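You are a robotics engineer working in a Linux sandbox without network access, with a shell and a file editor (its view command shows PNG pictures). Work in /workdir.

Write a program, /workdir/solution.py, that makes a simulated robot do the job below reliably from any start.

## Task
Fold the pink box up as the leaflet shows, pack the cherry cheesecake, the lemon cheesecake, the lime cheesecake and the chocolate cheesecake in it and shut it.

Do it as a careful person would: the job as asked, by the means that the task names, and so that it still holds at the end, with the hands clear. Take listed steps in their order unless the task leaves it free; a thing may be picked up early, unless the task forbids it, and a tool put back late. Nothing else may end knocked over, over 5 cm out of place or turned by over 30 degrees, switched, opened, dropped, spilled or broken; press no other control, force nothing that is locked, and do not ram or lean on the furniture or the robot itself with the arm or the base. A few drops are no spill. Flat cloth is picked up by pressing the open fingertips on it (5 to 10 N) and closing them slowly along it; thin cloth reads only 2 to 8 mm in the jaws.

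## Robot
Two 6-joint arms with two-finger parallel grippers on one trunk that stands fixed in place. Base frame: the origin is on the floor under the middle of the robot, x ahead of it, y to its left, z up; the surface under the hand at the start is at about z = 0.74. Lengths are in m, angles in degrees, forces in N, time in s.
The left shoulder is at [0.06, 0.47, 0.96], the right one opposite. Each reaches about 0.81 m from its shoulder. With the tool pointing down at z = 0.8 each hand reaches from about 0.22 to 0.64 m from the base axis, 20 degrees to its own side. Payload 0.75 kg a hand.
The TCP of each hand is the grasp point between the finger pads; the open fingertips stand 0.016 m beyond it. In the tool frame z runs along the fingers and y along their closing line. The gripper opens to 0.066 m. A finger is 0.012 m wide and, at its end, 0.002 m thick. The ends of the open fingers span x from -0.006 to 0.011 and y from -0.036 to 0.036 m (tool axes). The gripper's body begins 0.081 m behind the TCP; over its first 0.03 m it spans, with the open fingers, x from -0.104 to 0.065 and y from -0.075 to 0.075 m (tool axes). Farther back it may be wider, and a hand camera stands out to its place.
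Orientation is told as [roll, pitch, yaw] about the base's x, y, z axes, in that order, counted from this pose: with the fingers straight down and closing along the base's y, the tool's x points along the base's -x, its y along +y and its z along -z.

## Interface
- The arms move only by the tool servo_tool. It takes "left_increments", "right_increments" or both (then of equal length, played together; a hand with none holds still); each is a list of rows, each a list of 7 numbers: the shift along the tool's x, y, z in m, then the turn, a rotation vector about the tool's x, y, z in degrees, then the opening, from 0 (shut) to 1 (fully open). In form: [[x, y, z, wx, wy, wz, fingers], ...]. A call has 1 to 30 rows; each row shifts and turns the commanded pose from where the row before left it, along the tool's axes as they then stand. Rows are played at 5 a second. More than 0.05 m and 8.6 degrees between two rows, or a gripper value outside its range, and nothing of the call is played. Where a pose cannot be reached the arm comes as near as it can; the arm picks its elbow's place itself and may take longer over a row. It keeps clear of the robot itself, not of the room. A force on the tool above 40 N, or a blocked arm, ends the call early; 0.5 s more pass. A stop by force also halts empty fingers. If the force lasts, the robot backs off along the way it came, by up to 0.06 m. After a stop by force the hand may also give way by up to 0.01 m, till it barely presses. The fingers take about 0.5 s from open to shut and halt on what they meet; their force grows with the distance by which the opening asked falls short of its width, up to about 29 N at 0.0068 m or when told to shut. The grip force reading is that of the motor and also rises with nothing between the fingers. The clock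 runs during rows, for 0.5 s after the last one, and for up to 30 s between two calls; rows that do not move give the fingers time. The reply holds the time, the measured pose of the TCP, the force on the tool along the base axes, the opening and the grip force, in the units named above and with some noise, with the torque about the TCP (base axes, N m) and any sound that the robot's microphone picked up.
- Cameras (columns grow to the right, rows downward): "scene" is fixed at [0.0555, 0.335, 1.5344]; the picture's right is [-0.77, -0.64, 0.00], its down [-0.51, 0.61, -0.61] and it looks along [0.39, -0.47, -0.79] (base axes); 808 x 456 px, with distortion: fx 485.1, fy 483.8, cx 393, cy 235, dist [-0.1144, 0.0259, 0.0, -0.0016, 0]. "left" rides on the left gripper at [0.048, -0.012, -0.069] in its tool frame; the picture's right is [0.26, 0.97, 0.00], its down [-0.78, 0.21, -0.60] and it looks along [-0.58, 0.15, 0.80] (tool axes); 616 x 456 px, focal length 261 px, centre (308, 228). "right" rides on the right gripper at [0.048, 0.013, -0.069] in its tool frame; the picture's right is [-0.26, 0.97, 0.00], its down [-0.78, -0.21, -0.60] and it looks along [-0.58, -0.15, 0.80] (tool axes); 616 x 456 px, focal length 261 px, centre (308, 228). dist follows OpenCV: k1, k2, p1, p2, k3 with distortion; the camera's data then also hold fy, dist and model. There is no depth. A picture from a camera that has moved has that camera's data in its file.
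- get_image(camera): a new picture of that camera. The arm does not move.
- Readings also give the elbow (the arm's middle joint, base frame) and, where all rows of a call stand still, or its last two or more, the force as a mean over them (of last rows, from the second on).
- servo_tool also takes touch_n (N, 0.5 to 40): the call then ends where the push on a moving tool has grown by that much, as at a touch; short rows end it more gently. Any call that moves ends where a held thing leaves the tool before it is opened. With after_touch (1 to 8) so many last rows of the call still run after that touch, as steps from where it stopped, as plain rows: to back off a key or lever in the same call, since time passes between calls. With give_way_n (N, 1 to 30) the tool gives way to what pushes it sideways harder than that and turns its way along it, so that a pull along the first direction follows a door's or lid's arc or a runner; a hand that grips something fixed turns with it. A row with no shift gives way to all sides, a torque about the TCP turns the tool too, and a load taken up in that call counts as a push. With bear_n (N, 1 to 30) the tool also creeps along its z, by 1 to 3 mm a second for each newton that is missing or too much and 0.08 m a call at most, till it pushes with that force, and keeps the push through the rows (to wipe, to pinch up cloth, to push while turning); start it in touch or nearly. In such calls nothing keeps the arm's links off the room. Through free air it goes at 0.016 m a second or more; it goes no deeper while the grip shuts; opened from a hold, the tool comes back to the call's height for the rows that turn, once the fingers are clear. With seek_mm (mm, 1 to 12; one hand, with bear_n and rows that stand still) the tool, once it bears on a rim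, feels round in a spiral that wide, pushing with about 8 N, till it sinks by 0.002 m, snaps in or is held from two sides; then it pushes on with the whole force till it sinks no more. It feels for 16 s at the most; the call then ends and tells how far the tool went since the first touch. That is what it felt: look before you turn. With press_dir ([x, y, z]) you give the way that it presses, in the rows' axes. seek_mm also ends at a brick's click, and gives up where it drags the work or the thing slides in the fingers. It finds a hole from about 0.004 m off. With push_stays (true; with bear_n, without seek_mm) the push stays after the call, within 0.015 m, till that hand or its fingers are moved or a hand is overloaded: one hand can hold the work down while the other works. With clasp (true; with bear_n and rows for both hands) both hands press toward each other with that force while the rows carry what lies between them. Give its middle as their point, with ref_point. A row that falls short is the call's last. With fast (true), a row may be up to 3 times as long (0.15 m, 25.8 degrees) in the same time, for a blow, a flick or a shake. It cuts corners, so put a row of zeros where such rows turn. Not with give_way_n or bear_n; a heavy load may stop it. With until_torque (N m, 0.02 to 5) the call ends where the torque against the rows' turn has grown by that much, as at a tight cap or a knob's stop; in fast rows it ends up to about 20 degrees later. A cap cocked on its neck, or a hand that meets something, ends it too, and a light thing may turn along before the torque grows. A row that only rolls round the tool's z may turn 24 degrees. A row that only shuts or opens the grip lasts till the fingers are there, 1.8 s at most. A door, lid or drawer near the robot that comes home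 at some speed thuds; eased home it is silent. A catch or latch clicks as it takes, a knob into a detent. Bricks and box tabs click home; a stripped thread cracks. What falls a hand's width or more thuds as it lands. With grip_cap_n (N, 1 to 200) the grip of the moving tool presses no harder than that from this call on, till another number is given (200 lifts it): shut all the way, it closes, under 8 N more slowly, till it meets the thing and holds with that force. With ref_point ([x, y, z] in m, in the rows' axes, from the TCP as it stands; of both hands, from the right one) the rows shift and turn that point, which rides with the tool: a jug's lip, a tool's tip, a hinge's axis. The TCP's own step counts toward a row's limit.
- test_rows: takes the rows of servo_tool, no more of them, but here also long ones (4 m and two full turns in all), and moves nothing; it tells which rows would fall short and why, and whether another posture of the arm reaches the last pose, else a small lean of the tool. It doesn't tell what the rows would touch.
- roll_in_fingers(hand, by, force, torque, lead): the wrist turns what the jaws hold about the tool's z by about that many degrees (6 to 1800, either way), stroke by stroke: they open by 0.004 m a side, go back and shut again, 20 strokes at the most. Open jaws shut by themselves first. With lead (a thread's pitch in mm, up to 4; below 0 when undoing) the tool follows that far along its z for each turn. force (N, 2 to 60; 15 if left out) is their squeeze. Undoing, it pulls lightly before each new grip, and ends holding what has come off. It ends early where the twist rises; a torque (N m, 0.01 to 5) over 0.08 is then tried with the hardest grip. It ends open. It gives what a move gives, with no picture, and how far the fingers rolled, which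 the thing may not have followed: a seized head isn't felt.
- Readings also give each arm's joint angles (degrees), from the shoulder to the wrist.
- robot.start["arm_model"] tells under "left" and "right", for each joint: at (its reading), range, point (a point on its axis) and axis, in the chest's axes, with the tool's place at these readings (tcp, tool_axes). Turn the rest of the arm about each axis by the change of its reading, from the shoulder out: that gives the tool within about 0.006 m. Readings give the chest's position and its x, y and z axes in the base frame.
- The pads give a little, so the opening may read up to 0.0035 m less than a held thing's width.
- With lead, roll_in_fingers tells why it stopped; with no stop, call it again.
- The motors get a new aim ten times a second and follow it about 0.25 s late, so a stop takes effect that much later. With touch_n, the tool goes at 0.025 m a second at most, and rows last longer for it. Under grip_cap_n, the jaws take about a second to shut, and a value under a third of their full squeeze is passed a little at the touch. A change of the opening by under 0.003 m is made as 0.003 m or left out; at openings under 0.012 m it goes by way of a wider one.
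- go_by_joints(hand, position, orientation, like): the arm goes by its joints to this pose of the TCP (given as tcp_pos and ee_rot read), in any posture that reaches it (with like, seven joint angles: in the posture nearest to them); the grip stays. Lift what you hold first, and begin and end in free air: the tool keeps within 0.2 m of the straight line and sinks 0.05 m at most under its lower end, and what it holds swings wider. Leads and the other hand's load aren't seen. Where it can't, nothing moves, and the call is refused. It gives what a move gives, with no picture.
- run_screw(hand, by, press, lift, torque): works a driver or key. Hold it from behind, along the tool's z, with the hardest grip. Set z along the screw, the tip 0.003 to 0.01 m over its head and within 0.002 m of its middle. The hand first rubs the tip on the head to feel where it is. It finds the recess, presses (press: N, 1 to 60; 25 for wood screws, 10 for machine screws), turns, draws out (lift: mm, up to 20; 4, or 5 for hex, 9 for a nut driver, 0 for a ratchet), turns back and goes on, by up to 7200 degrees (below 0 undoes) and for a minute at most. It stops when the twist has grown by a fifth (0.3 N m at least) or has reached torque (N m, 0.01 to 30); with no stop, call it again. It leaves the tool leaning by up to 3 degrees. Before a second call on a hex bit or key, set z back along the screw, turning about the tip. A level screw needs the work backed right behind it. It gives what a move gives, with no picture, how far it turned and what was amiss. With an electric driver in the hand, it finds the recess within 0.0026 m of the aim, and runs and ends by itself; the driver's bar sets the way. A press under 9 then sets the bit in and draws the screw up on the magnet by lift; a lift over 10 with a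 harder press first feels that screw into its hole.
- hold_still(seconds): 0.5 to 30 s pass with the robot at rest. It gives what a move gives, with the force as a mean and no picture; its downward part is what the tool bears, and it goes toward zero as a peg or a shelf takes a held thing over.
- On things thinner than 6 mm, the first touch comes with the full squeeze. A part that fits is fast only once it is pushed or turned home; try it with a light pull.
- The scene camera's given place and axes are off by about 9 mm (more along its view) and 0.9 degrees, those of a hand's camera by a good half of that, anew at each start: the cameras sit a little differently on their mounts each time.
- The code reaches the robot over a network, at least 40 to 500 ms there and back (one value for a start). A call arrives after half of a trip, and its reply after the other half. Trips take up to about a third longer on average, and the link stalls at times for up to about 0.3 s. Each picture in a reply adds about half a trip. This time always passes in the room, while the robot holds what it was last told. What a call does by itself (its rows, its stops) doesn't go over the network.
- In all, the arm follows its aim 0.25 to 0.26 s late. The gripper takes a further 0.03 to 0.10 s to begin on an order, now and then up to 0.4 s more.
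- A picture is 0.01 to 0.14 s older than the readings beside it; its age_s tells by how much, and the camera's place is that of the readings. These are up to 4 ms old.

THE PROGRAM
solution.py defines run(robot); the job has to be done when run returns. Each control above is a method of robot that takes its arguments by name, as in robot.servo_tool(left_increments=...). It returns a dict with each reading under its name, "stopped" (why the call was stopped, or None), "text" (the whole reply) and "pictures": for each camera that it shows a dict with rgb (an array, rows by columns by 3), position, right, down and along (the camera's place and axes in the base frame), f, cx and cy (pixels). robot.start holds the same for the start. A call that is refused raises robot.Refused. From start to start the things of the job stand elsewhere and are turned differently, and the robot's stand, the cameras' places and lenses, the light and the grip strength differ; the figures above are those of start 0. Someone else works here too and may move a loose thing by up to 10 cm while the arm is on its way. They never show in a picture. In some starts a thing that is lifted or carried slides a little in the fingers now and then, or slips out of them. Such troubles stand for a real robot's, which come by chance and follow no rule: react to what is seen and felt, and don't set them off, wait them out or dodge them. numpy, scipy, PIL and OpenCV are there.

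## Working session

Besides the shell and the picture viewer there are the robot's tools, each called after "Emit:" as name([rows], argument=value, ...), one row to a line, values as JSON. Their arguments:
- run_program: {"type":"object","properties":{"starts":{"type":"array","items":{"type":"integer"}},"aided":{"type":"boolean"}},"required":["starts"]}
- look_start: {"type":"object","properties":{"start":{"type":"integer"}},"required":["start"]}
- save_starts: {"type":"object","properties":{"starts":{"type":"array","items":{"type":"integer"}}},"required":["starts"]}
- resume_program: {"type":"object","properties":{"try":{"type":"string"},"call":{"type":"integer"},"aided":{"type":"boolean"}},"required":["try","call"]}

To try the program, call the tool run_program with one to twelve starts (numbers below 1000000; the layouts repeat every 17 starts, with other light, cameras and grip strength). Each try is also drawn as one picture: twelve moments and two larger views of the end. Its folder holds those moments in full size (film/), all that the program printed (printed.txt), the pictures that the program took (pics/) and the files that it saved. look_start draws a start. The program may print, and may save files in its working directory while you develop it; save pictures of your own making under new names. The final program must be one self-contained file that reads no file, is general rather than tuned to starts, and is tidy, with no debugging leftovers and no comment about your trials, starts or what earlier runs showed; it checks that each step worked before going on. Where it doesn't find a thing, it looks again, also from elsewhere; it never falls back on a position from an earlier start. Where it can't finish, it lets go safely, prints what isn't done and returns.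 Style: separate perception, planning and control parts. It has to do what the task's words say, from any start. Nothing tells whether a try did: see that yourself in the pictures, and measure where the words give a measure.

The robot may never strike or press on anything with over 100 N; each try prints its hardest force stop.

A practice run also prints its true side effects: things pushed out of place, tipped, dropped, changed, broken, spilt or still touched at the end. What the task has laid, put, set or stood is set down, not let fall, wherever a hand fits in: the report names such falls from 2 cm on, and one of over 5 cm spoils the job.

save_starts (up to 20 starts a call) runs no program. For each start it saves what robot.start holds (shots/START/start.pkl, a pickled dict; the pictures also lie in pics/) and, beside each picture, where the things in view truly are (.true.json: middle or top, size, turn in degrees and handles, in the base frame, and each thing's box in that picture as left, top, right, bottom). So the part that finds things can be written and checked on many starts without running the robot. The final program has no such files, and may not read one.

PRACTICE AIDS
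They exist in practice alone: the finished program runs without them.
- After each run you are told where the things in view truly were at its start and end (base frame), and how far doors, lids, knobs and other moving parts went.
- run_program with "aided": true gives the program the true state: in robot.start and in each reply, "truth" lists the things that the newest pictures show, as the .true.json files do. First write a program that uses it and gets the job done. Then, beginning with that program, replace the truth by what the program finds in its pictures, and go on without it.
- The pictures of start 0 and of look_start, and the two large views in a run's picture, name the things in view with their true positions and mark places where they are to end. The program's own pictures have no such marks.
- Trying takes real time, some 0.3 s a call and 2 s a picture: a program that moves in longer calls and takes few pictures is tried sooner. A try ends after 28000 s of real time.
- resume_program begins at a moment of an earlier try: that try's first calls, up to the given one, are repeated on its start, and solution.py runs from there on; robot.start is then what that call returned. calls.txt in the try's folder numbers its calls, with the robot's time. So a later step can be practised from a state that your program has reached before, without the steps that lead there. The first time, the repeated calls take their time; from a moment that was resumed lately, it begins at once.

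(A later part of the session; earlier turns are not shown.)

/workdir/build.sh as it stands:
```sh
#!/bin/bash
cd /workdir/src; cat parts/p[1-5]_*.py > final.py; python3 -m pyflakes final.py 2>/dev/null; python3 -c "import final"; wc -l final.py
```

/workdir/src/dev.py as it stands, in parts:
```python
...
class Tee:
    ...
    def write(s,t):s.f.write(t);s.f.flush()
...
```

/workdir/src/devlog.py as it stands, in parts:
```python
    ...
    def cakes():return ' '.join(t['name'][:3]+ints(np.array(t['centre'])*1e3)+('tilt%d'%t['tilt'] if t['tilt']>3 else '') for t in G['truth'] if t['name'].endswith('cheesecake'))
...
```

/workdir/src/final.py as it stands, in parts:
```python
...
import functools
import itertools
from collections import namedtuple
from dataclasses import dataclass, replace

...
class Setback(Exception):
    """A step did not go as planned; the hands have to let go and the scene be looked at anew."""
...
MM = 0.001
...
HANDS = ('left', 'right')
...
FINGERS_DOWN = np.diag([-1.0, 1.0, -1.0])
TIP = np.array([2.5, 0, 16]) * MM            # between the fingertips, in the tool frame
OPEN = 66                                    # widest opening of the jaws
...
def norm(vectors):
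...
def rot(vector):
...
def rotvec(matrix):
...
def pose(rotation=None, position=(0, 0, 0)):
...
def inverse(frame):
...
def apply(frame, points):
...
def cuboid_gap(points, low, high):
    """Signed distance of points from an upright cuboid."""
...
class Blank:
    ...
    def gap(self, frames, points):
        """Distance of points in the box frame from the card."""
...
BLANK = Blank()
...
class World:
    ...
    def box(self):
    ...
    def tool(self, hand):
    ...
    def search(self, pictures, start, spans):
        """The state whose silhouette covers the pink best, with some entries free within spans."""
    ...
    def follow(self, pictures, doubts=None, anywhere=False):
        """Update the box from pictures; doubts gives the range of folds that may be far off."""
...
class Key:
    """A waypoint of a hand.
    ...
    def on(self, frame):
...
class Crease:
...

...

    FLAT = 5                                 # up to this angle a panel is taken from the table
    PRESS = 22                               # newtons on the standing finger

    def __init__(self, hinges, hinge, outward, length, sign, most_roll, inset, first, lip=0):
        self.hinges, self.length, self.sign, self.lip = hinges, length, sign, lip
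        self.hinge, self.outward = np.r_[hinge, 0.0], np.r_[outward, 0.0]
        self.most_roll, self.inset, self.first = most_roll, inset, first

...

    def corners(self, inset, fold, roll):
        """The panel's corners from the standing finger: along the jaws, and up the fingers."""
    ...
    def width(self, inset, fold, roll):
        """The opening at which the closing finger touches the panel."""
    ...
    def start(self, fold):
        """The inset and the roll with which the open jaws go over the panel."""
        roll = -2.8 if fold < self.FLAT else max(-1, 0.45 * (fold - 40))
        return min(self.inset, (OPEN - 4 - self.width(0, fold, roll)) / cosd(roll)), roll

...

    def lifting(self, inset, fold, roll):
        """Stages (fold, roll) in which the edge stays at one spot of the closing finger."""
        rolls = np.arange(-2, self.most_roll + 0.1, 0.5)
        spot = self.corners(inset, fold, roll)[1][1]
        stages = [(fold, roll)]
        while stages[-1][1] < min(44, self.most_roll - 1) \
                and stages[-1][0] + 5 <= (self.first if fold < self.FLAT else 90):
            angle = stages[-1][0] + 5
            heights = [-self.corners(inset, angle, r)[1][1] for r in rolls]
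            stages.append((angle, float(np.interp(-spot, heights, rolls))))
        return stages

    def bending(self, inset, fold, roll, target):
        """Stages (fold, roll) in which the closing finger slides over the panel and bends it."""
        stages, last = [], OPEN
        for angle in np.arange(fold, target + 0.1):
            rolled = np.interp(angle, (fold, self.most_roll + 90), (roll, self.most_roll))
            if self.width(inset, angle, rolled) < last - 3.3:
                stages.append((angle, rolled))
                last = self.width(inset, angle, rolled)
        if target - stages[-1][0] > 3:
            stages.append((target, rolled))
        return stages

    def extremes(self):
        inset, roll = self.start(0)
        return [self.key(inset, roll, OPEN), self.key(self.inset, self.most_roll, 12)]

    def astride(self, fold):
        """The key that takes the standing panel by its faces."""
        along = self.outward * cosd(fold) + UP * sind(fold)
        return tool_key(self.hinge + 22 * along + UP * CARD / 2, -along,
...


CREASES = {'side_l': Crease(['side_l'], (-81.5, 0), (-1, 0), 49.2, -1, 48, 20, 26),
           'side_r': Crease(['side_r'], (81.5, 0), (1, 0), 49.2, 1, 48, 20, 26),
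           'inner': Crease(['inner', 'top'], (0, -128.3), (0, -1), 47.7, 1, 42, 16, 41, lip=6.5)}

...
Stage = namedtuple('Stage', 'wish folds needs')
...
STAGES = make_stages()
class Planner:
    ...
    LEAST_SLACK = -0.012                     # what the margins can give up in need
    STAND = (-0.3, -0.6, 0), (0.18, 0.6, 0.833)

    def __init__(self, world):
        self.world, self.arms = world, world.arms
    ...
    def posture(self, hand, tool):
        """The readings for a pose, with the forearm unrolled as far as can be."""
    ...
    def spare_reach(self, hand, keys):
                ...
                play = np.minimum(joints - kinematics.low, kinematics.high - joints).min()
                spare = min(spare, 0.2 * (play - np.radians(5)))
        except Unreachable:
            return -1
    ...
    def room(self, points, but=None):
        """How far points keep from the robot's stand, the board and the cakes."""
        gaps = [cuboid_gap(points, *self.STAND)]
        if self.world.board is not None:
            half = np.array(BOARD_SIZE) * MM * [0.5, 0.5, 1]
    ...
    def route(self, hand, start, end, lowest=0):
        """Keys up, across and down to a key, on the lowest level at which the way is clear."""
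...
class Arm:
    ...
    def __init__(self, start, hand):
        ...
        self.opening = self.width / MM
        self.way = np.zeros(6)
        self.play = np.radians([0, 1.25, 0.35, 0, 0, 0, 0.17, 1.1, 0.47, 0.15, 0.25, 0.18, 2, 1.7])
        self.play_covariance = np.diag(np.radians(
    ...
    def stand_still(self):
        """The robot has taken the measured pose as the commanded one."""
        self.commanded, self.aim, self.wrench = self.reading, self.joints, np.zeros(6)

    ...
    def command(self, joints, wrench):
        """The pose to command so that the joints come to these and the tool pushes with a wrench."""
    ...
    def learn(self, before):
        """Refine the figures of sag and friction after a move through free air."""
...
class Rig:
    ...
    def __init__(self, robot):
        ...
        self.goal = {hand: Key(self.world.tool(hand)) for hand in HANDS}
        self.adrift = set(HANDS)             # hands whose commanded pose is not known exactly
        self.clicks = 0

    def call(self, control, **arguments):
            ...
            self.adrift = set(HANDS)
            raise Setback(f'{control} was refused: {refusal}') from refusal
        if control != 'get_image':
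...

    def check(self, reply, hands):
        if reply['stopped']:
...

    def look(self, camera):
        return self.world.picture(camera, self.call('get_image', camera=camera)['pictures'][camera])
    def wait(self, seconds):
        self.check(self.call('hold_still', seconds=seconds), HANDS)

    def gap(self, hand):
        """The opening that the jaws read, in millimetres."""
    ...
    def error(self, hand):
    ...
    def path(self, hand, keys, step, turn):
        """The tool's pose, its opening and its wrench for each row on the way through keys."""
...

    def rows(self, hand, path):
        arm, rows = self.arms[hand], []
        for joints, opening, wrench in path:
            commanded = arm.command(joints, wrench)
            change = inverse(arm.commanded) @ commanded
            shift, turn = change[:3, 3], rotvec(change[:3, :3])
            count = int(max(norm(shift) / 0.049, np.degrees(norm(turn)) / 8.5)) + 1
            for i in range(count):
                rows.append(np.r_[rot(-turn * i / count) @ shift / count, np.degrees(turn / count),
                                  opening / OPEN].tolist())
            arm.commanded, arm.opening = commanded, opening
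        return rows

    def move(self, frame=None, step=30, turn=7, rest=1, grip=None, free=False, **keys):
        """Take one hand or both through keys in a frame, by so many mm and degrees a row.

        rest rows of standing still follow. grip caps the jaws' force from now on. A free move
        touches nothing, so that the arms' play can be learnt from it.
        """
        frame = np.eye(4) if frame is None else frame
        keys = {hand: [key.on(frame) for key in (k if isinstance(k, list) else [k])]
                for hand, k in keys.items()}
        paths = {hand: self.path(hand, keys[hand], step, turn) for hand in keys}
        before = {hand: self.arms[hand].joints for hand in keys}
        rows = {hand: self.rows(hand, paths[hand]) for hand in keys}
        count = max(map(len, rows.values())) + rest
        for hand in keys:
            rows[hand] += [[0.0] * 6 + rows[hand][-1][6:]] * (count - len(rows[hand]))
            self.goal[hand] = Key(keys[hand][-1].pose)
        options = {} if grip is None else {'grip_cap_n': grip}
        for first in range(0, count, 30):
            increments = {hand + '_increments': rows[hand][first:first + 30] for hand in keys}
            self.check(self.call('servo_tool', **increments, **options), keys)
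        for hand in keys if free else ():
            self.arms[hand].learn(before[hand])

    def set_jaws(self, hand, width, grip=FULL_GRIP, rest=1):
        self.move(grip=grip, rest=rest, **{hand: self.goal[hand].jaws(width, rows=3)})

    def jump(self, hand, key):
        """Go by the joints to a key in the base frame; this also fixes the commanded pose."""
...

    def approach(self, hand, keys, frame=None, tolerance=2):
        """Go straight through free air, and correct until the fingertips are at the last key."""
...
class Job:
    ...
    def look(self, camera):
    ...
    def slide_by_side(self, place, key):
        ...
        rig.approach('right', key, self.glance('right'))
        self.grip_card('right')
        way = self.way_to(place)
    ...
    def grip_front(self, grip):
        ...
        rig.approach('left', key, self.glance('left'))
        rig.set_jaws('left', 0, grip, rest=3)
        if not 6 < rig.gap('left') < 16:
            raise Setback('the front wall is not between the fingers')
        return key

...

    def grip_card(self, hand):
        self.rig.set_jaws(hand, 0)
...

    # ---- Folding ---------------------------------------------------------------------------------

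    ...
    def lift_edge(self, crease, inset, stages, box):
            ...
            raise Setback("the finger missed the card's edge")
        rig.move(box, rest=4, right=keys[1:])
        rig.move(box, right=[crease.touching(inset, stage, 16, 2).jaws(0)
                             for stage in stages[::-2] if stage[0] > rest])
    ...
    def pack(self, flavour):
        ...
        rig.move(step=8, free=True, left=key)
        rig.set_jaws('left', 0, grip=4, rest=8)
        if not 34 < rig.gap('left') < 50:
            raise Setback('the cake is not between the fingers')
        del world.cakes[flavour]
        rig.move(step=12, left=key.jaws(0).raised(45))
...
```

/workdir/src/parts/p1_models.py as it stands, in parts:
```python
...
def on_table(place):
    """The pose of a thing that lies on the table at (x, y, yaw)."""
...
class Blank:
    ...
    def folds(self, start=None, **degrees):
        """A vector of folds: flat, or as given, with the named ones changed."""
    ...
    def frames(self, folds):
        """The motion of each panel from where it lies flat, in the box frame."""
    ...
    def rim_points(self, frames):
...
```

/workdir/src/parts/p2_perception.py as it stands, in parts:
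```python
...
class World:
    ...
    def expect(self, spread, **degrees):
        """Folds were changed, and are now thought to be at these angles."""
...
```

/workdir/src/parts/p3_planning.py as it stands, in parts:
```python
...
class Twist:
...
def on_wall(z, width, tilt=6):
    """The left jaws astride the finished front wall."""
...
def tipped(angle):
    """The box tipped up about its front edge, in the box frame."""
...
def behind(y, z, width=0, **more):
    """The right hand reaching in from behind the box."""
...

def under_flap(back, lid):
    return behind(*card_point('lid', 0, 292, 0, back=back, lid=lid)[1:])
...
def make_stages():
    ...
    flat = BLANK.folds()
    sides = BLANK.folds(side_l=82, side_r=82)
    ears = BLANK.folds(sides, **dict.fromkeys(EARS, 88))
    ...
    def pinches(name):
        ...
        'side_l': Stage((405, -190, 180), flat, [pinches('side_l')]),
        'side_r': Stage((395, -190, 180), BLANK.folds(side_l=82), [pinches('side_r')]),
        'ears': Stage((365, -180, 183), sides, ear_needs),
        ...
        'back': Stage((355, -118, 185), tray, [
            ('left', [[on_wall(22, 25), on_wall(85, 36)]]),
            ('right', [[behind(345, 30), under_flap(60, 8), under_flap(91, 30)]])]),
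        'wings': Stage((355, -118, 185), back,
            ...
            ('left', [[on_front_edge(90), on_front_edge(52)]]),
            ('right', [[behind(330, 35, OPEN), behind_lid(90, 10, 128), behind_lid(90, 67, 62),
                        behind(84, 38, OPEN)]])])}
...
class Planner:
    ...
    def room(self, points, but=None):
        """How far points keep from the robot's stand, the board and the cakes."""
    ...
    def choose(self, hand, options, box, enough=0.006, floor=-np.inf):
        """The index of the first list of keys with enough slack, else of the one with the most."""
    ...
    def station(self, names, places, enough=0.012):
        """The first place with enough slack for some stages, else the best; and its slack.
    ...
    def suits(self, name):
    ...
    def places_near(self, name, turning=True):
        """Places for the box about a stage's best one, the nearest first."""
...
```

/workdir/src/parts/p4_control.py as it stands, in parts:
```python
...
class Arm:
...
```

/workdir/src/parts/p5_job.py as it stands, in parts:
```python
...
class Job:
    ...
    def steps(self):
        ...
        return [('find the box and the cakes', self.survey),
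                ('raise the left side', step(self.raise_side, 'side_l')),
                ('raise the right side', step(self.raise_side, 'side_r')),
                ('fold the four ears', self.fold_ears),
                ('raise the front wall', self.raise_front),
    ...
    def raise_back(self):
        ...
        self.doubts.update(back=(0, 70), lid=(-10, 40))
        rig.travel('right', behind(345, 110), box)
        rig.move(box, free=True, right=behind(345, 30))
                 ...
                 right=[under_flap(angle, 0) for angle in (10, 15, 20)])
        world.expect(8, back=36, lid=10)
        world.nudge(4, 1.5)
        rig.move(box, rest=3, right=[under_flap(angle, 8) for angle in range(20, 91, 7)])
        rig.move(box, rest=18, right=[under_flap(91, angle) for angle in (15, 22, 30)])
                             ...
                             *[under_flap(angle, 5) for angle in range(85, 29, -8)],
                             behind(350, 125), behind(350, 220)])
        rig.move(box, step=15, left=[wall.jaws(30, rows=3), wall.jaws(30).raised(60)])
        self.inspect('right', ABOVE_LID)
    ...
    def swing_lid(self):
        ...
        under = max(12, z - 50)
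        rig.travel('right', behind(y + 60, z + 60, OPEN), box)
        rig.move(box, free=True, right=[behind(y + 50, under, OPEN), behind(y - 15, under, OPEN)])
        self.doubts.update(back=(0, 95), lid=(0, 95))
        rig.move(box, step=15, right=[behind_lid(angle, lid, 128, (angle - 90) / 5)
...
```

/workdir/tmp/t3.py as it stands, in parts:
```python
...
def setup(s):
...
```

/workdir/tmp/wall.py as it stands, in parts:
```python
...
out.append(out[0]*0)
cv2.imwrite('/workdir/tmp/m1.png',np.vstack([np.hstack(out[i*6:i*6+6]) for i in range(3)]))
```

```bash
cd /workdir; cat tmp/ed.py; cat tmp/t3.py; sed -n 200,470p src/parts/p2_perception.py
```

```text
import sys,glob
def rep(old,new,count=1):
    hits=[f for f in sorted(glob.glob('/workdir/src/parts/p*.py')) if old in open(f).read()]
    assert len(hits)==1,(len(hits),old[:80])
    s=open(hits[0]).read();assert count==0 or s.count(old)==count,(s.count(old),old[:80]);open(hits[0],'w').write(s.replace(old,new))
def repdef(start,end,new):
    """replace from the line that begins with start up to (not including) end"""
    hits=[f for f in sorted(glob.glob('/workdir/src/parts/p*.py')) if start in open(f).read()]
    assert len(hits)==1,(len(hits),start)
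    s=open(hits[0]).read();assert s.count(start)==1,start;a=s.index(start);b=s.index(end,a+len(start));open(hits[0],'w').write(s[:a]+new+s[b:])
from off1 import *
BOARD={2:(415,56,-84),6:(434,82,-78),9:(467,135,-108),10:(407,68,114),12:(500,128,-97)}
def setup(s):
    j,st,T=load(s);w=j.world
    b=BOARD.get(s) or (*np.array(T['cake board']['centre'][:2])*1e3,T['cake board']['yaw'])
    w.board=np.array([b[0]/1e3,b[1]/1e3,np.radians(b[2]+90)])
    w.cakes={f:apply(on_table(w.board),(d/1e3,0,0.0335)) for f,d in zip(FLAVOURS,(-120,-40,40,120))}
    w.state[w.PLACE]=*T['pink box']['centre'][:2],np.radians(T['pink box']['yaw']%360)
    j.rig.arms['left'].joints=np.radians([-40,18,83,0,80,43])*np.sign(j.rig.arms['left'].joints[0]*0+1)*[-1,1,1,1,1,1] if s==12 else j.rig.arms['left'].joints
    return j
if __name__=='__main__':
  for s in eval(sys.argv[1]):
    j=setup(s);w=j.world;P=j.planner;o=[];t0=time.time()
    for names in(['side_l'],['side_r'],['ears','front','roll'],['front','roll'],['roll'],['lock'],['back','wings'],['wings'],['pack']):
        n=names[0];w.state[w.FOLDS:]=STAGES[n].folds
        if P.suits(n) and n!='lock':o.append(n+' ok');continue
        pl=P.places_near(n,n!='side_l')
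        if n=='lock':
            way=-w.box[:3,1]*[1,1,0];wish=dot(np.r_[STAGES['lock'].wish,TABLE]-w.box[:3,3],way);pl=[w.place+d*way for d in sorted(np.arange(0,.15,.01),key=lambda d:abs(d-wish-.01))]
        p,sl=P.station(names,pl);tag=''
        if len(names)>1 and sl<0.002:p,sl=P.station(names[:1],pl);tag='*'
        if p is None:o.append(n+' NONE');continue
        w.state[w.PLACE]=p;o.append('%s%s(%.0f %.0f %.0f|%.0f)'%(n,tag,*p*[1e3,1e3,57.3],sl*1e3))
    print(s,' '.join(o),'%.0fs'%(time.time()-t0),flush=True)
@dataclass
class Fit:
    """A state fitted to pictures, and how well they bear it out."""
    state: np.ndarray
    covariance: np.ndarray
    edges: int                               # outline points that are in the open
    matched: int                             # those of them that lie on a pictured edge
    cover: float                             # pink within the silhouette, less what is not pink
    stray: float                             # share of the silhouette that is not pink

    @property
    def good(self):
        return self.matched >= 0.55 * (self.edges - 8) and self.stray < 0.05 and self.cover > 50


class World:
    """One Kalman filter for the arms' errors, the cameras' mounts, the box's place and its folds.

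    Each arm has fixed offsets of its joints and offsets that wander as its posture changes.
    """

    OFFSETS = {'left': slice(0, 6), 'right': slice(6, 12)}
    WANDER = {'left': slice(12, 18), 'right': slice(18, 24)}
    MOUNT = {'left': slice(24, 30), 'right': slice(30, 36), 'scene': slice(36, 42)}
    PLACE = [42, 43, 44]
    FOLDS = 45
    WANDER_SIZE = np.radians([0.25, 0.25, 0.3, 0.45, 0.45, 0.4])
    REACHES = (40, 30, 20, 12, 8, 5, 3, 2.5)

    def __init__(self, start, arms):
        self.arms = arms
        self.scene = camera_pose(start['pictures']['scene'])
        self.last_seen = {hand: arms[hand].joints for hand in HANDS}
        self.board, self.cakes = None, {}
        self.state = np.zeros(self.FOLDS + BLANK.count)
        spread = np.full(len(self.state), 1e-4)
        for hand in HANDS:
            spread[self.OFFSETS[hand]] = np.radians([1.5, 1.2, 1.2, 3, 3, 3])
            spread[self.WANDER[hand]] = self.WANDER_SIZE
            spread[self.MOUNT[hand]] = 0.004, 0.004, 0.007, 0.006, 0.006, 0.006
        spread[self.MOUNT['scene']] = 0.01, 0.01, 0.01, 0.012, 0.012, 0.012
        self.covariance = np.diag(spread ** 2)

    @property
    def place(self):
        return self.state[self.PLACE]

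    @property
    def box(self):
        return on_table(self.place)

    @property
    def folds(self):
        return self.state[self.FOLDS:].copy()

    def angle(self, *names):
        """The sum of these folds, in degrees."""
        return float(np.degrees(sum(self.folds[BLANK.index[name]] for name in names)))

    def reset(self, index, value, spread):
        self.state[index] = value
        self.covariance[index] = self.covariance[:, index] = 0
        self.covariance[index, index] = spread ** 2

    def expect(self, spread, **degrees):
        """Folds were changed, and are now thought to be at these angles."""
        for name, angle in degrees.items():
            self.reset(self.FOLDS + BLANK.index[name], np.radians(angle), np.radians(spread))

    def loosen(self, spread, *names):
        """Folds may have changed by about so many degrees."""
        indices = [self.FOLDS + BLANK.index[name] for name in names]
        self.covariance[indices, indices] += np.radians(spread) ** 2

    def nudge(self, shift, turn, place=None):
        """The box may have moved by about so many millimetres and degrees, or was put at a place."""
        self.covariance[self.PLACE, self.PLACE] += np.array([shift * MM] * 2 + [np.radians(turn)]) ** 2
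        if place is not None:
            self.state[self.PLACE] = place

    def memory(self, hand, joints):
        """How much of the wandering offsets still holds at these joints."""
        return np.exp(-norm(joints - self.last_seen[hand]) / 1.2)

    def offsets(self, hand, joints):
        """True joint angles less their readings."""
        wander = self.state[self.WANDER[hand]] * self.memory(hand, joints)
        return self.state[self.OFFSETS[hand]] + wander

    def tool(self, hand):
        arm = self.arms[hand]
        return arm.kinematics.forward(arm.joints + self.offsets(hand, arm.joints))

    def camera(self, picture, state=None):
        """The true pose of a picture's camera, and its change with the state."""
        state, name = self.state if state is None else state, picture.camera
        jacobian = np.zeros((6, len(state)))
        given = self.scene
        if name in HANDS:
            joints = picture.joints + state[self.OFFSETS[name]] + state[self.WANDER[name]]
            tool, axes, points = self.arms[name].kinematics.links(joints)
            given = tool @ self.arms[name].mount
        error = state[self.MOUNT[name]]
        camera = given @ pose(rot(error[3:]), error[:3])
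        jacobian[:, self.MOUNT[name]] = np.kron(np.eye(2), given[:3, :3])
        if name in HANDS:
            by_joint = np.vstack([np.cross(axes, camera[:3, 3] - points).T, axes.T])
            jacobian[:, self.OFFSETS[name]] = jacobian[:, self.WANDER[name]] = by_joint
        return camera, jacobian

    def picture(self, camera, data):
        """Prepare a new picture, letting the folds creep and its arm's offsets wander first."""
        picture = Picture(camera, data)
        for name in list(BLANK.panels)[1:]:
            self.loosen(np.clip(self.angle(name) / 30, 0.1, 1), name)
        if camera in HANDS:
            arm, wander = self.arms[camera], self.WANDER[camera]
            picture.joints = arm.kinematics.solve(
                camera_pose(data) @ inverse(arm.mount), arm.joints)[0]
            kept = self.memory(camera, arm.joints)
            self.state[wander] *= kept
            self.covariance[wander] *= kept
            self.covariance[:, wander] *= kept
            self.covariance[wander, wander] += np.diag(
                self.WANDER_SIZE ** 2 * (1 - kept ** 2) + np.radians(0.03) ** 2)
            self.last_seen[camera] = arm.joints
        view = inverse(self.camera(picture)[0])
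        picture.mask_robot([apply(view, piece) for hand in HANDS for piece in self.robot_parts(hand)])
        return picture

    def robot_parts(self, hand):
        """Convex pieces that cover an arm and its gripper."""
        arm, block = self.arms[hand], cuboid(*[(-45, 45)] * 3)
        shoulder, elbow, _, wrist = arm.kinematics.links(arm.joints)[2][1:5]
        return [apply(self.tool(hand), piece) for piece in hand_parts(hand, arm.width)] + [
            np.vstack([block + elbow, block + end]) for end in (shoulder, wrist)]

    def fit_mount(self, picture):
        """Correct a hand camera's mount by where it shows its own open fingers."""
        arm, mount = self.arms[picture.camera], self.MOUNT[picture.camera]
        points, along, away = finger_edges(arm.width)
        red = np.ascontiguousarray(picture.colour[..., 0])

        def pixels(error, shift=0):
            view = inverse(arm.mount @ pose(rot(error[3:]), error[:3]))
            return picture.pixel(apply(view, points + shift))

        def measure(state, reach):
            error = state[mount]
            pixel = pixels(error)
            tangent = pixels(error, 0.01 * along) - pixel
            normal = unit(np.c_[tangent[:, 1], -tangent[:, 0]])
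            normal *= np.sign(dot(normal, pixels(error, MM * away) - pixel))[:, None]
            steps = np.arange(-reach - 3, reach + 3.01, 0.5)
            line = picture.sample(red, pixel[:, None] + steps[:, None] * normal[:, None])
            at = np.arange(6, len(steps) - 6)
            rise = np.log((line[:, at + 4] + 10) / (line[:, at - 4] + 10)) * (line[:, at + 4] > 60)
            best = rise.argmax(1)
            window = line[np.arange(len(best))[:, None], best[:, None] + np.arange(13)]
            finger = (window - window[:, -1:]) / (window[:, :1] - window[:, -1:] + 1e-6)
            jacobian = np.zeros((len(points), len(state)))
            jacobian[:, mount] = np.transpose(
                [dot(pixels(error + change) - pixel, normal) / 1e-6 for change in np.eye(6) * 1e-6])
            offset = steps[best] + 0.5 * np.clip(finger, 0, 1).sum(1) - 0.25
            return jacobian, offset, 1.0 * (rise.max(1) > 0.45)

        state, covariance, left = robust_update(
            self.state, self.covariance, self.state, measure, (45, 30, 20, 12, 6, 3), 0.6)
        good = np.mean(left < 0.8) > 0.6
        if good:
            self.state, self.covariance = state, covariance
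        return good

    def silhouettes(self, pictures, cameras, state):
        frames = on_table(state[self.PLACE]) @ BLANK.frames(state[self.FOLDS:])
        return [picture.silhouette(inverse(camera) @ frames)
                for picture, camera in zip(pictures, cameras)]

    def fit(self, pictures, start=None, reach=20):
        """Fit the card's outline to the pictures' edges."""
        lines = {}

        def measure_one(picture, state, reach):
            camera, by_state = self.camera(picture, state)
            box, frames = on_table(state[self.PLACE]), BLANK.frames(state[self.FOLDS:])
            line = lines[picture] = outline(picture, inverse(box) @ camera, frames)
            point, across = apply(box, line.point), line.across @ box[:3, :3].T
            jacobian = -np.c_[across, np.cross(point - camera[:3, 3], across)] @ by_state
            jacobian[:, self.PLACE] = np.c_[across[:, :2], np.cross(line.point, line.across)[:, 2]]
            pivots, axes = BLANK.hinges(frames)
            swing = np.cross(axes, line.point[:, None] - pivots)
            jacobian[:, self.FOLDS:] = dot(swing, line.across[:, None]) * BLANK.carried_by[line.panel]
            return (jacobian * line.gain[:, None], *edge_offsets(picture, line, reach))

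        def measure(state, reach):
            return map(np.concatenate, zip(*(measure_one(p, state, reach) for p in pictures)))

        state, covariance, left = robust_update(
            self.state, self.covariance, self.state if start is None else start, measure,
            [r for r in self.REACHES if r <= reach], 1.2)
        in_the_open = np.concatenate([
            line.outer & p.lit(line.pixel[:, None] + [[-2.5], [2.5]] * line.normal[:, None]).all(1)
            for p, line in lines.items()])
        tolerance = np.maximum(1.5, MM * np.concatenate([line.gain for line in lines.values()]))
        masks = self.silhouettes(pictures, [self.camera(p, state)[0] for p in pictures], state)
        votes = np.concatenate([p.evidence[mask > 0] for p, mask in zip(pictures, masks)])
        core = np.concatenate([p.evidence[cv2.erode(mask, None) > 0]
                               for p, mask in zip(pictures, masks)])
        return Fit(state, covariance, int(in_the_open.sum()),
                   int(np.sum(in_the_open & (left < tolerance))), float(votes.sum()),
                   float(np.sum(core < -0.5) / max(1, np.sum(np.abs(core) > 0.5))))

    def search(self, pictures, start, spans):
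        """The state whose silhouette covers the pink best, with some entries free within spans."""
        indices, (low, high) = list(spans), np.array(list(spans.values())).T
        cameras = [self.camera(picture, start)[0] for picture in pictures]
        random = np.random.default_rng(0)

        def filled(values):
            state = start.copy()
            state[indices] = values
            return state

        def cover(values):
            masks = self.silhouettes(pictures, cameras, filled(values))
            departure = np.abs((values - start[indices]) / (high - low)).sum()
            return sum(p.evidence[m > 0].sum() for p, m in zip(pictures, masks)) - 10 * departure

        count = min(12 * len(spans) ** 2 + 12, 240)
        tried = np.vstack([start[indices], random.uniform(low, high, (count, len(spans)))])
        scores = np.array([cover(values) for values in tried])
        for scale in 0.17 * 0.65 ** np.arange(8):
            best = np.argsort(-scores)[:2 + len(spans)]
            new = tried[random.choice(best, count // 3)]
            changed = random.uniform(size=new.shape) < max(0.5, 3 / len(spans))
            new += changed * random.normal(size=new.shape) * scale * (high - low)
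            new = np.clip(new, low, high)
            tried = np.vstack([tried[best], new])
            scores = np.r_[scores[best], [cover(values) for values in new]]
        return filled(tried[np.argmax(scores)]), scores.max()

    def around(self, shift, turn):
        """Spans of the box's place within so many millimetres and degrees."""
        sizes = shift * MM, shift * MM, np.radians(turn)
        return {i: (self.state[i] - size, self.state[i] + size) for i, size in zip(self.PLACE, sizes)}

    def adopt(self, fit):
        if fit.good:
            self.state, self.covariance = fit.state, fit.covariance
        return fit.good

    def refit(self, pictures, guess, indices):
        """Fit from a guess, without what was believed about some entries of the state."""
        before = self.state.copy(), self.covariance.copy()
        for index in indices:
            self.reset(index, guess[index], 0.15 if index >= self.PLACE[2] else 0.03)
        fit = self.fit(pictures, guess, 30)
        self.state, self.covariance = before
        return fit

    def follow(self, pictures, doubts=None, anywhere=False):
        """Update the box from pictures; doubts gives the range of folds that may be far off."""
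        spans = {self.FOLDS + BLANK.index[name]: np.radians(span)
                 for name, span in (doubts or {}).items()}
        fit = self.fit(pictures)
        if spans and fit.good:
            guess, cover = self.search(pictures, fit.state, spans)
            changed = [i for i in spans if abs(guess[i] - fit.state[i]) > np.radians(6)]
            if changed and cover > fit.cover + 15:
                other = self.refit(pictures, guess, changed)
                if other.good and other.cover + other.matched > fit.cover + fit.matched:
```

```bash
cd /workdir; cp -r src/parts tmp/parts_049; cat > tmp/e1.py <<'E'
import sys;sys.path.insert(0,'/workdir/tmp')
from ed import *
rep("import itertools\n","import itertools\nimport re\n")
# ---- control
rep("""        self.way = np.zeros(6)
""","""        self.way = np.zeros(6)               # in which each joint last moved, from -1 to 1
        self.holding = False                 # whether it would matter if the jaws lost their hold
""")
rep("""        self.adrift = set(HANDS)             # hands whose commanded pose is not known exactly
""","")
rep("""            self.adrift = set(HANDS)
            raise Setback(f'{control}""","""            raise Setback(f'{control}""")
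repdef("    def check(self, reply, hands):","    def look(self, camera):",'''    def anchor(self, hand, commanded, joints):
        """Command a pose outright, in the posture nearest to these joints."""
        turn = Rotation.from_matrix(commanded[:3, :3] @ FINGERS_DOWN).as_euler('xyz', degrees=True)
        return self.call('go_by_joints', hand=hand, position=commanded[:3, 3].tolist(),
                         orientation=turn.tolist(),
                         like=np.degrees(np.insert(joints, 2, 0)).tolist())

    def check(self, reply, moving=()):
        """Halt the moving hands if a call was cut short; returns the reason if it is harmless."""
        reason = reply['stopped'] or ''.join(re.findall(r'.*out of reach.*', reply['text']))
        slipped = 'left the tool' in reason
        if not reason or slipped and not any(
                arm.holding and hand in reason for hand, arm in self.arms.items()):
            return reason
        for hand, arm in self.arms.items():
            if hand in moving:
                arm.stand_still()
                arm.commanded = arm.command(arm.joints, np.zeros(6))
                self.goal[hand] = Key(self.world.tool(hand))
            self.anchor(hand, arm.commanded, arm.joints)
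        raise (Slipped if slipped else Setback)(reason)

    def resume(self, poses=None):
        """Restore the commanded poses, which a harmless stop has dropped."""
        for hand, arm in self.arms.items():
            self.anchor(hand, (poses or {}).get(hand, arm.commanded), arm.joints)

''')
rep("""        self.check(self.call('hold_still', seconds=seconds), HANDS)
""","""        if self.check(self.call('hold_still', seconds=seconds)):
            self.resume()
""")
repdef("    def rows(self, hand, path):","    def set_jaws(",'''    def rows(self, hand, path):
        """The rows that command a path, each with the pose that it ends at."""
        arm, rows = self.arms[hand], []
        for joints, opening, wrench in path:
            last, swing = arm.commanded, np.abs(joints - arm.aim).max()
            arm.commanded = arm.command(joints, wrench)
            arm.holding &= opening <= arm.opening
            arm.opening = opening
            change = inverse(last) @ arm.commanded
            shift, turn = change[:3, 3], rotvec(change[:3, :3])
            count = int(max(norm(shift) / 0.049, np.degrees(norm(turn)) / 8.5, swing / 0.25)) + 1
            for i in range(count):
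                row = np.r_[rot(-turn * i / count) @ shift / count, np.degrees(turn / count)]
                last = last @ pose(rot(turn / count), row[:3])
                rows.append((row.tolist() + [opening / OPEN], last))
        return rows

    def play(self, rows, options):
        """Play the hands' rows, which are equal in number, going on after harmless stops."""
        done, count = 0, max(map(len, rows.values()))
        while done < count:
            increments = {hand + '_increments': [row for row, _ in rows[hand][done:done + 30]]
                          for hand in rows}
            reason = self.check(self.call('servo_tool', **increments, **options), rows)
            stopped_in = re.search(r'row (\\d+)', reason)
            done = min(count, done + (max(1, int(stopped_in[1])) if stopped_in else 30))
            if reason:
                self.resume({hand: rows[hand][done - 1][1] for hand in rows})

    def move(self, frame=None, step=30, turn=7, rest=1, grip=None, free=False, **keys):
        """Take one hand or both through keys in a frame, by so many mm and degrees a row.

        rest rows of standing still follow. grip caps the jaws' force from now on. A free move
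        touches nothing, so that the arms' play can be learnt from it.
        """
        frame = np.eye(4) if frame is None else frame
        keys = {hand: [key.on(frame) for key in (k if isinstance(k, list) else [k])]
                for hand, k in keys.items()}
        paths = {hand: self.path(hand, keys[hand], step, turn) for hand in keys}
        before = {hand: self.arms[hand].joints for hand in keys}
        rows = {hand: self.rows(hand, paths[hand]) for hand in keys}
        count = max(map(len, rows.values())) + rest
        for hand in keys:
            row, last = rows[hand][-1]
            rows[hand] += [([0.0] * 6 + row[6:], last)] * (count - len(rows[hand]))
            self.goal[hand] = Key(keys[hand][-1].pose)
        self.play(rows, {} if grip is None else {'grip_cap_n': grip})
        for hand in keys if free else ():
            self.arms[hand].learn(before[hand])

''')
repdef("    def jump(self, hand, key):","    def approach(",'''    def grasp(self, hand, thing, widths, grip=FULL_GRIP, rest=1):
        """Shut the jaws on a thing that has to read between two widths."""
        self.set_jaws(hand, 0, grip, rest)
        if not widths[0] < self.gap(hand) < widths[1]:
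            raise Setback(f'{thing} is not between the fingers')
        self.arms[hand].holding = True

    def jump(self, hand, key):
        """Go by the joints to a key in the base frame; this also fixes the commanded pose."""
        arm = self.arms[hand]
        before = arm.aim = arm.joints
        near = norm(key.tip - apply(self.world.tool(hand), TIP)) < 0.03
        joints = self.planner.joints(hand, key.pose, before) if near \\
            else self.planner.posture(hand, key.pose)
        commanded = arm.command(joints, np.zeros(6))
        reply = self.anchor(hand, commanded, joints)
        arm.commanded, self.goal[hand] = commanded, Key(key.pose)
        if self.check(reply, [hand]):
            self.resume()
        arm.learn(before)

    def travel(self, hand, key, frame=None, lowest=0):
        """Go through free air to a key."""
        key = key if frame is None else key.on(frame)
        self.move(turn=8, free=True, **{hand: self.planner.route(hand, self.goal[hand], key, lowest)})
        if norm(self.error(hand)) > 0.012:
            self.jump(hand, key)

''')
rep('''        """The robot has taken the measured pose as the commanded one."""
''','''        """Take the measured pose as the commanded one."""
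''')
# ---- job: grasps
rep("""        rig.set_jaws('left', 0, grip, rest=3)
        if not 6 < rig.gap('left') < 16:
            raise Setback('the front wall is not between the fingers')
""","""        rig.grasp('left', 'the front wall', (6, 16), grip, rest=3)
""")
repdef("    def grip_card(self, hand):","    # ---- Folding","")
rep("self.grip_card('right')","rig.grasp('right', 'the card', (0.8, 6))",0)
rep("""        rig.set_jaws('left', 0, grip=4, rest=8)
        if not 34 < rig.gap('left') < 50:
            raise Setback('the cake is not between the fingers')
""","""        rig.grasp('left', 'the cake', (34, 50), grip=4, rest=8)
""")
rep("""        rig.move(box, rest=4, right=keys[1:])
""","""        rig.arms['right'].holding = True
        rig.move(box, rest=4, right=keys[1:])
        rig.arms['right'].holding = False
""")
# ---- creases
rep("""        roll = -2.8 if fold < self.FLAT else max(-1, 0.45 * (fold - 40))
""","""        roll = -2.8 if fold < self.FLAT else np.clip(0.45 * (fold - 40), -1, 5)
""")
repdef("    def lifting(self, inset, fold, roll):","    def astride(",'''    def lifting(self, inset, fold, roll):
        """Stages (fold, roll) in which the edge stays at one spot of the closing finger."""
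        rolls = np.arange(-2, self.MOST_ROLL + 4.1, 0.5)
        spot = self.corners(inset, fold, roll)[1][1]
        stages = [(fold, roll)]
        while stages[-1][1] < self.MOST_ROLL \\
                and stages[-1][0] + 5 <= (self.first if fold < self.FLAT else 90):
            angle = stages[-1][0] + 5
            heights = [-self.corners(inset, angle, r)[1][1] for r in rolls]
            stages.append((angle, float(np.interp(-spot, heights, rolls))))
        return stages

    def bending(self, inset, fold, roll, target):
        """Stages (fold, roll) in which the closing finger slides over the panel and bends it.

        The panel goes to the target, or as near to it as the standing finger lets it.
        """
        stages, last = [], -np.inf
        for angle in np.arange(min(target, np.interp(inset, (20, 38), (125, 165))), fold, -1):
            rolled = np.interp(angle, (fold, self.BENDING_ROLL + 90), (roll, self.BENDING_ROLL))
            if self.width(inset, angle, rolled) > last + 3.3:
                stages.insert(0, (angle, rolled))
                last = self.width(inset, angle, rolled)
        return stages

    def extremes(self):
        inset, roll = self.start(0)
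        return [self.key(inset, roll, OPEN), self.key(self.inset, self.BENDING_ROLL, 20)] + [
            self.key(inset, roll, 20) for roll in np.linspace(0.5, 1, 4) * self.MOST_ROLL]

''')
rep("""    PRESS = 22                               # newtons on the standing finger

    def __init__(self, hinges, hinge, outward, length, sign, most_roll, inset, first, lip=0):""",
"""    PRESS = 22                               # newtons on the standing finger
    MOST_ROLL, BENDING_ROLL = 44, 32

    def __init__(self, hinges, hinge, outward, length, sign, inset, first, lip=0):""")
rep("self.most_roll, self.inset, self.first = most_roll, inset, first","self.inset, self.first = inset, first")
rep("49.2, -1, 48, 20, 26)","49.2, -1, 44, 26)")
rep("49.2, 1, 48, 20, 26)","49.2, 1, 44, 26)")
rep("47.7, 1, 42, 16, 41, lip=6.5)","47.7, 1, 16, 41, lip=6.5)")
# ---- planner: wall and singular wrist
rep("""    STAND = (-0.3, -0.6, 0), (0.18, 0.6, 0.833)
""","""    STAND = (-0.3, -0.6, 0), (0.18, 0.6, 0.833)
    SIDEWAYS = 0.62                          # beyond the stand's ends there may be a wall
""")
rep("""        \"\"\"How far points keep from the robot's stand, the board and the cakes.\"\"\"
        gaps = [cuboid_gap(points, *self.STAND)]
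""","""        \"\"\"How far points keep from the robot's stand, the walls, the board and the cakes.\"\"\"
        gaps = [cuboid_gap(points, *self.STAND), self.SIDEWAYS - np.abs(points[:, 1])]
""")
rep("""                spare = min(spare, 0.2 * (play - np.radians(5)))
""","""                straight_wrist = abs(joints[4]) - np.radians(9)
                spare = min(spare, 0.2 * (min(play, straight_wrist) - np.radians(5)))
""")
E
python3 tmp/e1.py; ./build.sh; cat > tmp/t6.py <<'E'
import sys;sys.path.insert(0,'/workdir/src')
from final import *
cr=CREASES['side_l']
for fold,t in ((31,157),(24,157),(55,157),(66,157),(84,162),(86,165)):
    inset,roll=cr.start(fold);st=cr.bending(inset,fold,roll,t);print(fold,round(inset,1),roll,[(int(a),int(r),round(cr.width(inset,a,r),1)) for a,r in st])
    a,r=st[-1];print('   corners',np.round(cr.corners(inset,a,r),1).tolist())
E
python3 tmp/t6.py; cd tmp; (python3 t3.py "range(0,6)" & python3 t3.py "range(6,12)" & python3 t3.py "range(12,17)"; wait) | sort -n
```

```text
2446 final.py
31 21.5 -1.0 [(37, 1, np.float64(59.9)), (46, 4, np.float64(56.5)), (54, 7, np.float64(53.2)), (62, 10, np.float64(49.5)), (69, 12, np.float64(46.1)), (76, 15, np.float64(42.5)), (83, 17, np.float64(38.7)), (89, 20, np.float64(35.3)), (95, 22, np.float64(31.8)), (101, 24, np.float64(28.3)), (107, 26, np.float64(24.6)), (113, 28, np.float64(20.9)), (128, 32, np.float64(17.2))]
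   corners [[18.7, 13.2, 10.3], [-13.4, 35.5, 35.1]]
24 18.3 -1.0 [(26, 0, np.float64(61.4)), (37, 3, np.float64(58.0)), (46, 6, np.float64(54.6)), (54, 9, np.float64(51.2)), (62, 11, np.float64(47.5)), (69, 14, np.float64(44.0)), (76, 16, np.float64(40.3)), (82, 18, np.float64(37.0)), (88, 20, np.float64(33.6)), (94, 22, np.float64(30.1)), (100, 24, np.float64(26.4)), (106, 26, np.float64(22.8)), (112, 28, np.float64(19.0)), (125, 32, np.float64(15.4))]
   corners [[16.0, 13.4, 10.4], [-11.8, 37.3, 37.1]]
55 32.6 5.0 [(62, 8, np.float64(58.8)), (69, 11, np.float64(55.4)), (76, 13, np.float64(51.9)), (83, 16, np.float64(48.2)), (89, 19, np.float64(44.8)), (95, 21, np.float64(41.4)), (101, 23, np.float64(37.9)), (107, 26, np.float64(34.2)), (114, 29, np.float64(30.3)), (125, 32, np.float64(26.7)), (135, 32, np.float64(23.3)), (144, 32, np.float64(20.0)), (152, 32, np.float64(16.7))]
   corners [[27.8, 2.6, -0.0], [-18.7, 23.5, 22.0]]
66 40.7 5.0 [(70, 6, np.float64(60.6)), (78, 10, np.float64(57.0)), (85, 14, np.float64(53.6)), (92, 17, np.float64(50.0)), (99, 20, np.float64(46.2)), (105, 23, np.float64(42.9)), (111, 26, np.float64(39.4)), (120, 31, np.float64(35.8)), (128, 32, np.float64(32.5)), (136, 32, np.float64(29.1)), (144, 32, np.float64(25.5)), (151, 32, np.float64(22.0)), (157, 32, np.float64(18.6))]
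   corners [[34.7, 6.5, 4.0], [-22.9, 17.4, 15.7]]
84 44 5.0 [(91, 9, np.float64(48.8)), (101, 17, np.float64(45.3)), (112, 24, np.float64(41.7)), (121, 31, np.float64(38.2)), (129, 32, np.float64(34.6)), (137, 32, np.float64(31.0)), (144, 32, np.float64(27.6)), (151, 32, np.float64(23.8)), (157, 32, np.float64(20.2)), (162, 32, np.float64(16.8))]
   corners [[37.4, 5.8, 3.5], [-24.6, 13.1, 11.2]]
86 44 5.0 [(96, 12, np.float64(46.4)), (108, 21, np.float64(42.9)), (118, 29, np.float64(39.4)), (126, 32, np.float64(36.0)), (134, 32, np.float64(32.4)), (141, 32, np.float64(29.1)), (148, 32, np.float64(25.5)), (154, 32, np.float64(22.1)), (160, 32, np.float64(18.2)), (165, 32, np.float64(14.5))]
   corners [[37.4, 3.8, 1.6], [-24.5, 11.5, 9.4]]Traceback (most recent call last):
  File "/workdir/tmp/t3.py", line 19, in <module>
    way=-w.box[:3,1]*[1,1,0];wish=dot(np.r_[STAGES['lock'].wish,TABLE]-w.box[:3,3],way);pl=[w.place+d*way for d in sorted(np.arange(0,.15,.01),key=lambda d:abs(d-wish-.01))]
                                      ~~~~~~~~~~~~~~~~~~~~~~~~~~~~~~~~^~~~~~~~~~~~
ValueError: operands could not be broadcast together with shapes (4,) (3,) 
Traceback (most recent call last):
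  File "/workdir/tmp/t3.py", line 19, in <module>
    way=-w.box[:3,1]*[1,1,0];wish=dot(np.r_[STAGES['lock'].wish,TABLE]-w.box[:3,3],way);pl=[w.place+d*way for d in sorted(np.arange(0,.15,.01),key=lambda d:abs(d-wish-.01))]
                                      ~~~~~~~~~~~~~~~~~~~~~~~~~~~~~~~~^~~~~~~~~~~~
ValueError: operands could not be broadcast together with shapes (4,) (3,) 
Traceback (most recent call last):
  File "/workdir/tmp/t3.py", line 19, in <module>
    way=-w.box[:3,1]*[1,1,0];wish=dot(np.r_[STAGES['lock'].wish,TABLE]-w.box[:3,3],way);pl=[w.place+d*way for d in sorted(np.arange(0,.15,.01),key=lambda d:abs(d-wish-.01))]
                                      ~~~~~~~~~~~~~~~~~~~~~~~~~~~~~~~~^~~~~~~~~~~~
ValueError: operands could not be broadcast together with shapes (4,) (3,) 
```

```bash
cd /workdir; cat > tmp/e2.py <<'E'
import sys;sys.path.insert(0,'/workdir/tmp')
from ed import *
rep("""        for angle in np.arange(min(target, np.interp(inset, (20, 38), (125, 165))), fold, -1):
            rolled = np.interp(angle, (fold, self.BENDING_ROLL + 90), (roll, self.BENDING_ROLL))
            if self.width(inset, angle, rolled) > last + 3.3:
""","""        for angle in np.arange(min(target, np.interp(inset, (20, 44), (125, 166))), 20, -1):
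            rolled = np.interp(angle, (fold, self.BENDING_ROLL + 90), (roll, self.BENDING_ROLL))
            if last + 3.3 < self.width(inset, angle, rolled) < OPEN - 3:
""")
rep("""def under_flap(back, lid):""","""TIPPING = 27                                             # by which the box is tipped to get under it


def under_flap(back, lid):""")
rep("""            ('left', [[on_wall(22, 25), on_wall(85, 36)]]),
            ('right', [[behind(345, 30), under_flap(60, 8), under_flap(91, 30)]])]),""",
"""            ('left', [[on_wall(22, 25), on_wall(85, 36), on_wall(22, 25).on(tipped(TIPPING))]]),
            ('right', [[beyond_flap(345, 30), under_flap(35, 5), under_flap(91, 30)]])]),""")
rep("""def under_flap(back, lid):""","""def beyond_flap(y, z):
    \"\"\"The right hand at the flap's end of the tipped box.\"\"\"
    return behind(y, z).on(tipped(TIPPING - 9))


def under_flap(back, lid):""")
repdef("""        rig.travel('right', behind(345, 110), box)""","""        world.expect(8, back=36, lid=10)""","""        rig.travel('right', beyond_flap(345, 30), box)
        rig.move(box, turn=4, left=[wall.on(tipped(part * TIPPING)) for part in np.arange(1, 5) / 4])
        rig.move(box, step=12, right=beyond_flap(288, 22))
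        rig.move(box, left=[wall.on(tipped(angle)) for angle in np.linspace(TIPPING, 0, 8)[1:]],
                 right=[under_flap(40 - angle, 0).on(tipped(angle))
                        for angle in np.linspace(TIPPING, 0, 8)[1:]])
""")
rep("for angle in range(20, 91, 7)])","for angle in range(41, 91, 7)])")
rep("""                             behind(350, 125), behind(350, 220)])
""","""                             behind(280, 125), beyond_flap(360, 90)])
""")
E
python3 tmp/e2.py; ./build.sh; python3 - <<'E'
import re
s=open('/workdir/tmp/t3.py').read()
a=s.index("        if n=='lock':");b=s.index("        p,sl=P.station(names,pl)")
s=s[:a]+"        if n=='lock':pl=P.places_ahead('lock')\n"+s[b:]
open('/workdir/tmp/t3.py','w').write(s)
E
cd tmp; (python3 t3.py "range(0,6)" & python3 t3.py "range(6,12)" & python3 t3.py "range(12,17)"; wait) | sort -n
```

```text
2454 final.py
0 side_l ok side_r ok ears(365 -180 183|21) front ok roll ok lock(362 -120 183|14) back ok wings ok pack(325 -71 183|19) 2s
1 side_l ok side_r ok ears(365 -192 183|12) front ok roll ok lock(361 -116 183|18) back ok wings ok pack(325 -71 183|18) 7s
2 side_l ok side_r ok ears(350 -216 183|6) front ok roll ok lock(345 -116 183|22) back ok wings(325 -118 192|13) pack(325 -95 190|-1) 16s
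3 side_l(405 -166 195|14) side_r ok ears(365 -180 183|21) front ok roll ok lock(362 -120 183|14) back ok wings ok pack(325 -71 183|19) 2s
4 side_l ok side_r ok ears(365 -192 183|14) front ok roll ok lock(361 -116 183|18) back ok wings ok pack(325 -71 183|19) 2s
5 side_l(405 -226 184|15) side_r ok ears ok front(320 -216 183|9) roll ok lock(315 -124 183|23) back ok wings(325 -130 192|14) pack(325 -95 176|-5) 17s
6 side_l ok side_r ok ears(365 -204 183|5) front ok roll ok lock(361 -120 183|15) back ok wings ok pack(355 -83 190|9) 18s
7 side_l ok side_r ok ears(365 -180 183|14) front ok roll ok lock(362 -120 183|14) back ok wings ok pack(325 -71 183|19) 2s
8 side_l(405 -178 194|13) side_r ok ears(365 -180 183|13) front ok roll ok lock(362 -120 183|14) back ok wings ok pack(325 -71 183|19) 2s
9 side_l ok side_r ok ears(365 -180 183|21) front ok roll ok lock(362 -120 183|14) back ok wings ok pack(325 -71 183|19) 2s
10 side_l ok side_r ok ears*(410 -228 183|13) front*(320 -240 197|7) roll(365 -192 183|13) lock(362 -132 183|4) back*(385 -118 199|7) wings(325 -142 192|15) pack NONE 35s
11 side_l ok side_r ok ears(365 -180 183|21) front ok roll ok lock(362 -120 183|14) back ok wings ok pack(325 -71 183|19) 1s
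12 side_l(405 -190 168|55) side_r ok ears(365 -180 183|21) front ok roll ok lock(362 -120 183|14) back ok wings ok pack(325 -71 183|19) 2s
13 side_l ok side_r ok ears(365 -180 183|21) front ok roll ok lock(362 -120 183|14) back ok wings ok pack(325 -71 183|19) 2s
14 side_l ok side_r(380 -226 180|15) ears ok front(350 -204 183|13) roll ok lock(346 -120 183|22) back ok wings(325 -118 192|13) pack(310 -83 183|7) 14s
15 side_l(360 -190 205|-9) side_r(395 -202 180|23) ears ok front(335 -216 183|9) roll ok lock(330 -116 183|32) back ok wings(325 -118 192|13) pack(325 -83 183|6) 20s
16 side_l ok side_r ok ears(365 -180 183|21) front ok roll ok lock(362 -120 183|14) back ok wings ok pack(325 -71 183|19) 2s
```

```bash
cd /workdir; cat > tmp/e3.py <<'E'
import sys;sys.path.insert(0,'/workdir/tmp')
from ed import *
rep("""        rig.travel('right', behind(y + 60, z + 60, OPEN), box)
        rig.move(box, free=True, right=[behind(y + 50, under, OPEN), behind(y - 15, under, OPEN)])
""","""        rig.travel('right', behind(y + 30, z + 50, OPEN), box)
        rig.move(box, free=True, right=[behind(y + 25, under, OPEN), behind(y - 15, under, OPEN)])
""")
rep("behind(330, 35, OPEN)","behind(290, 35, OPEN)")
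rep("""        'side_r': Stage((395, -190, 180), BLANK.folds(side_l=82), [pinches('side_r')]),""",
"""        'side_r': Stage((395, -190, 180), flat, [pinches('side_r')]),""")
rep("sides = BLANK.folds(side_l=82, side_r=82)","sides = BLANK.folds(side_l=88, side_r=88)")
rep("""                ('raise the left side', step(self.raise_side, 'side_l')),
                ('raise the right side', step(self.raise_side, 'side_r')),
""","""                ('raise the two sides', self.raise_sides),
""")
E
python3 tmp/e3.py; ./build.sh; cat > tmp/t7.py <<'E'
from t3 import *
for s,places in ((10,[(325,-95,183),(325,-130,190),(340,-130,190),(325,-142,192),(355,-130,197)]),(5,[(325,-95,176),(325,-120,183)]),(2,[(325,-95,190),(325,-110,190)])):
    j=setup(s);w=j.world;P=j.planner;st=STAGES['pack']
    for p in places:
        pl=np.array(p)*[MM,MM,np.pi/180];rim=BLANK.rim_points(BLANK.frames(st.folds))
        print(s,p,'card %.0f'%(P.room(apply(on_table(pl),rim))*1e3),['%.0f'%(P.choose(h,o,on_table(pl),0.012)[1]*1e3) for h,o in st.needs])
    print(P.station(['pack'],P.places_near('pack')))
j=setup(15);P=j.planner
print(P.suits('side_r'),P.station(['side_r'],P.places_near('side_r',False)))
E
cd tmp; python3 t7.py
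```

```text
2453 final.py
10 (325, -95, 183) card -10 ['11', '31', '22', '24', '19', '20', '35']
10 (325, -130, 190) card 13 ['-17', '3', '18', '23', '2', '7', '4']
10 (340, -130, 190) card 16 ['-79', '-4', '11', '28', '-5', '0', '4']
10 (325, -142, 192) card 26 ['-13', '-11', '10', '21', '-8', '-3', '-6']
10 (355, -130, 197) card 25 ['-13', '-15', '10', '21', '-10', '-4', '15']
(None, -0.012)
5 (325, -95, 176) card 10 ['3', '31', '25', '31', '25', '29', '35']
5 (325, -120, 183) card 26 ['-15', '13', '19', '32', '8', '12', '10']
(None, -0.012)
2 (325, -95, 190) card 5 ['17', '30', '13', '27', '7', '38', '39']
2 (325, -110, 190) card 20 ['5', '20', '31', '16', '6', '25', '24']
(None, -0.012)
True (array([ 0.4, -0.2,  3.6]), np.float64(0.016172394180923647))
```

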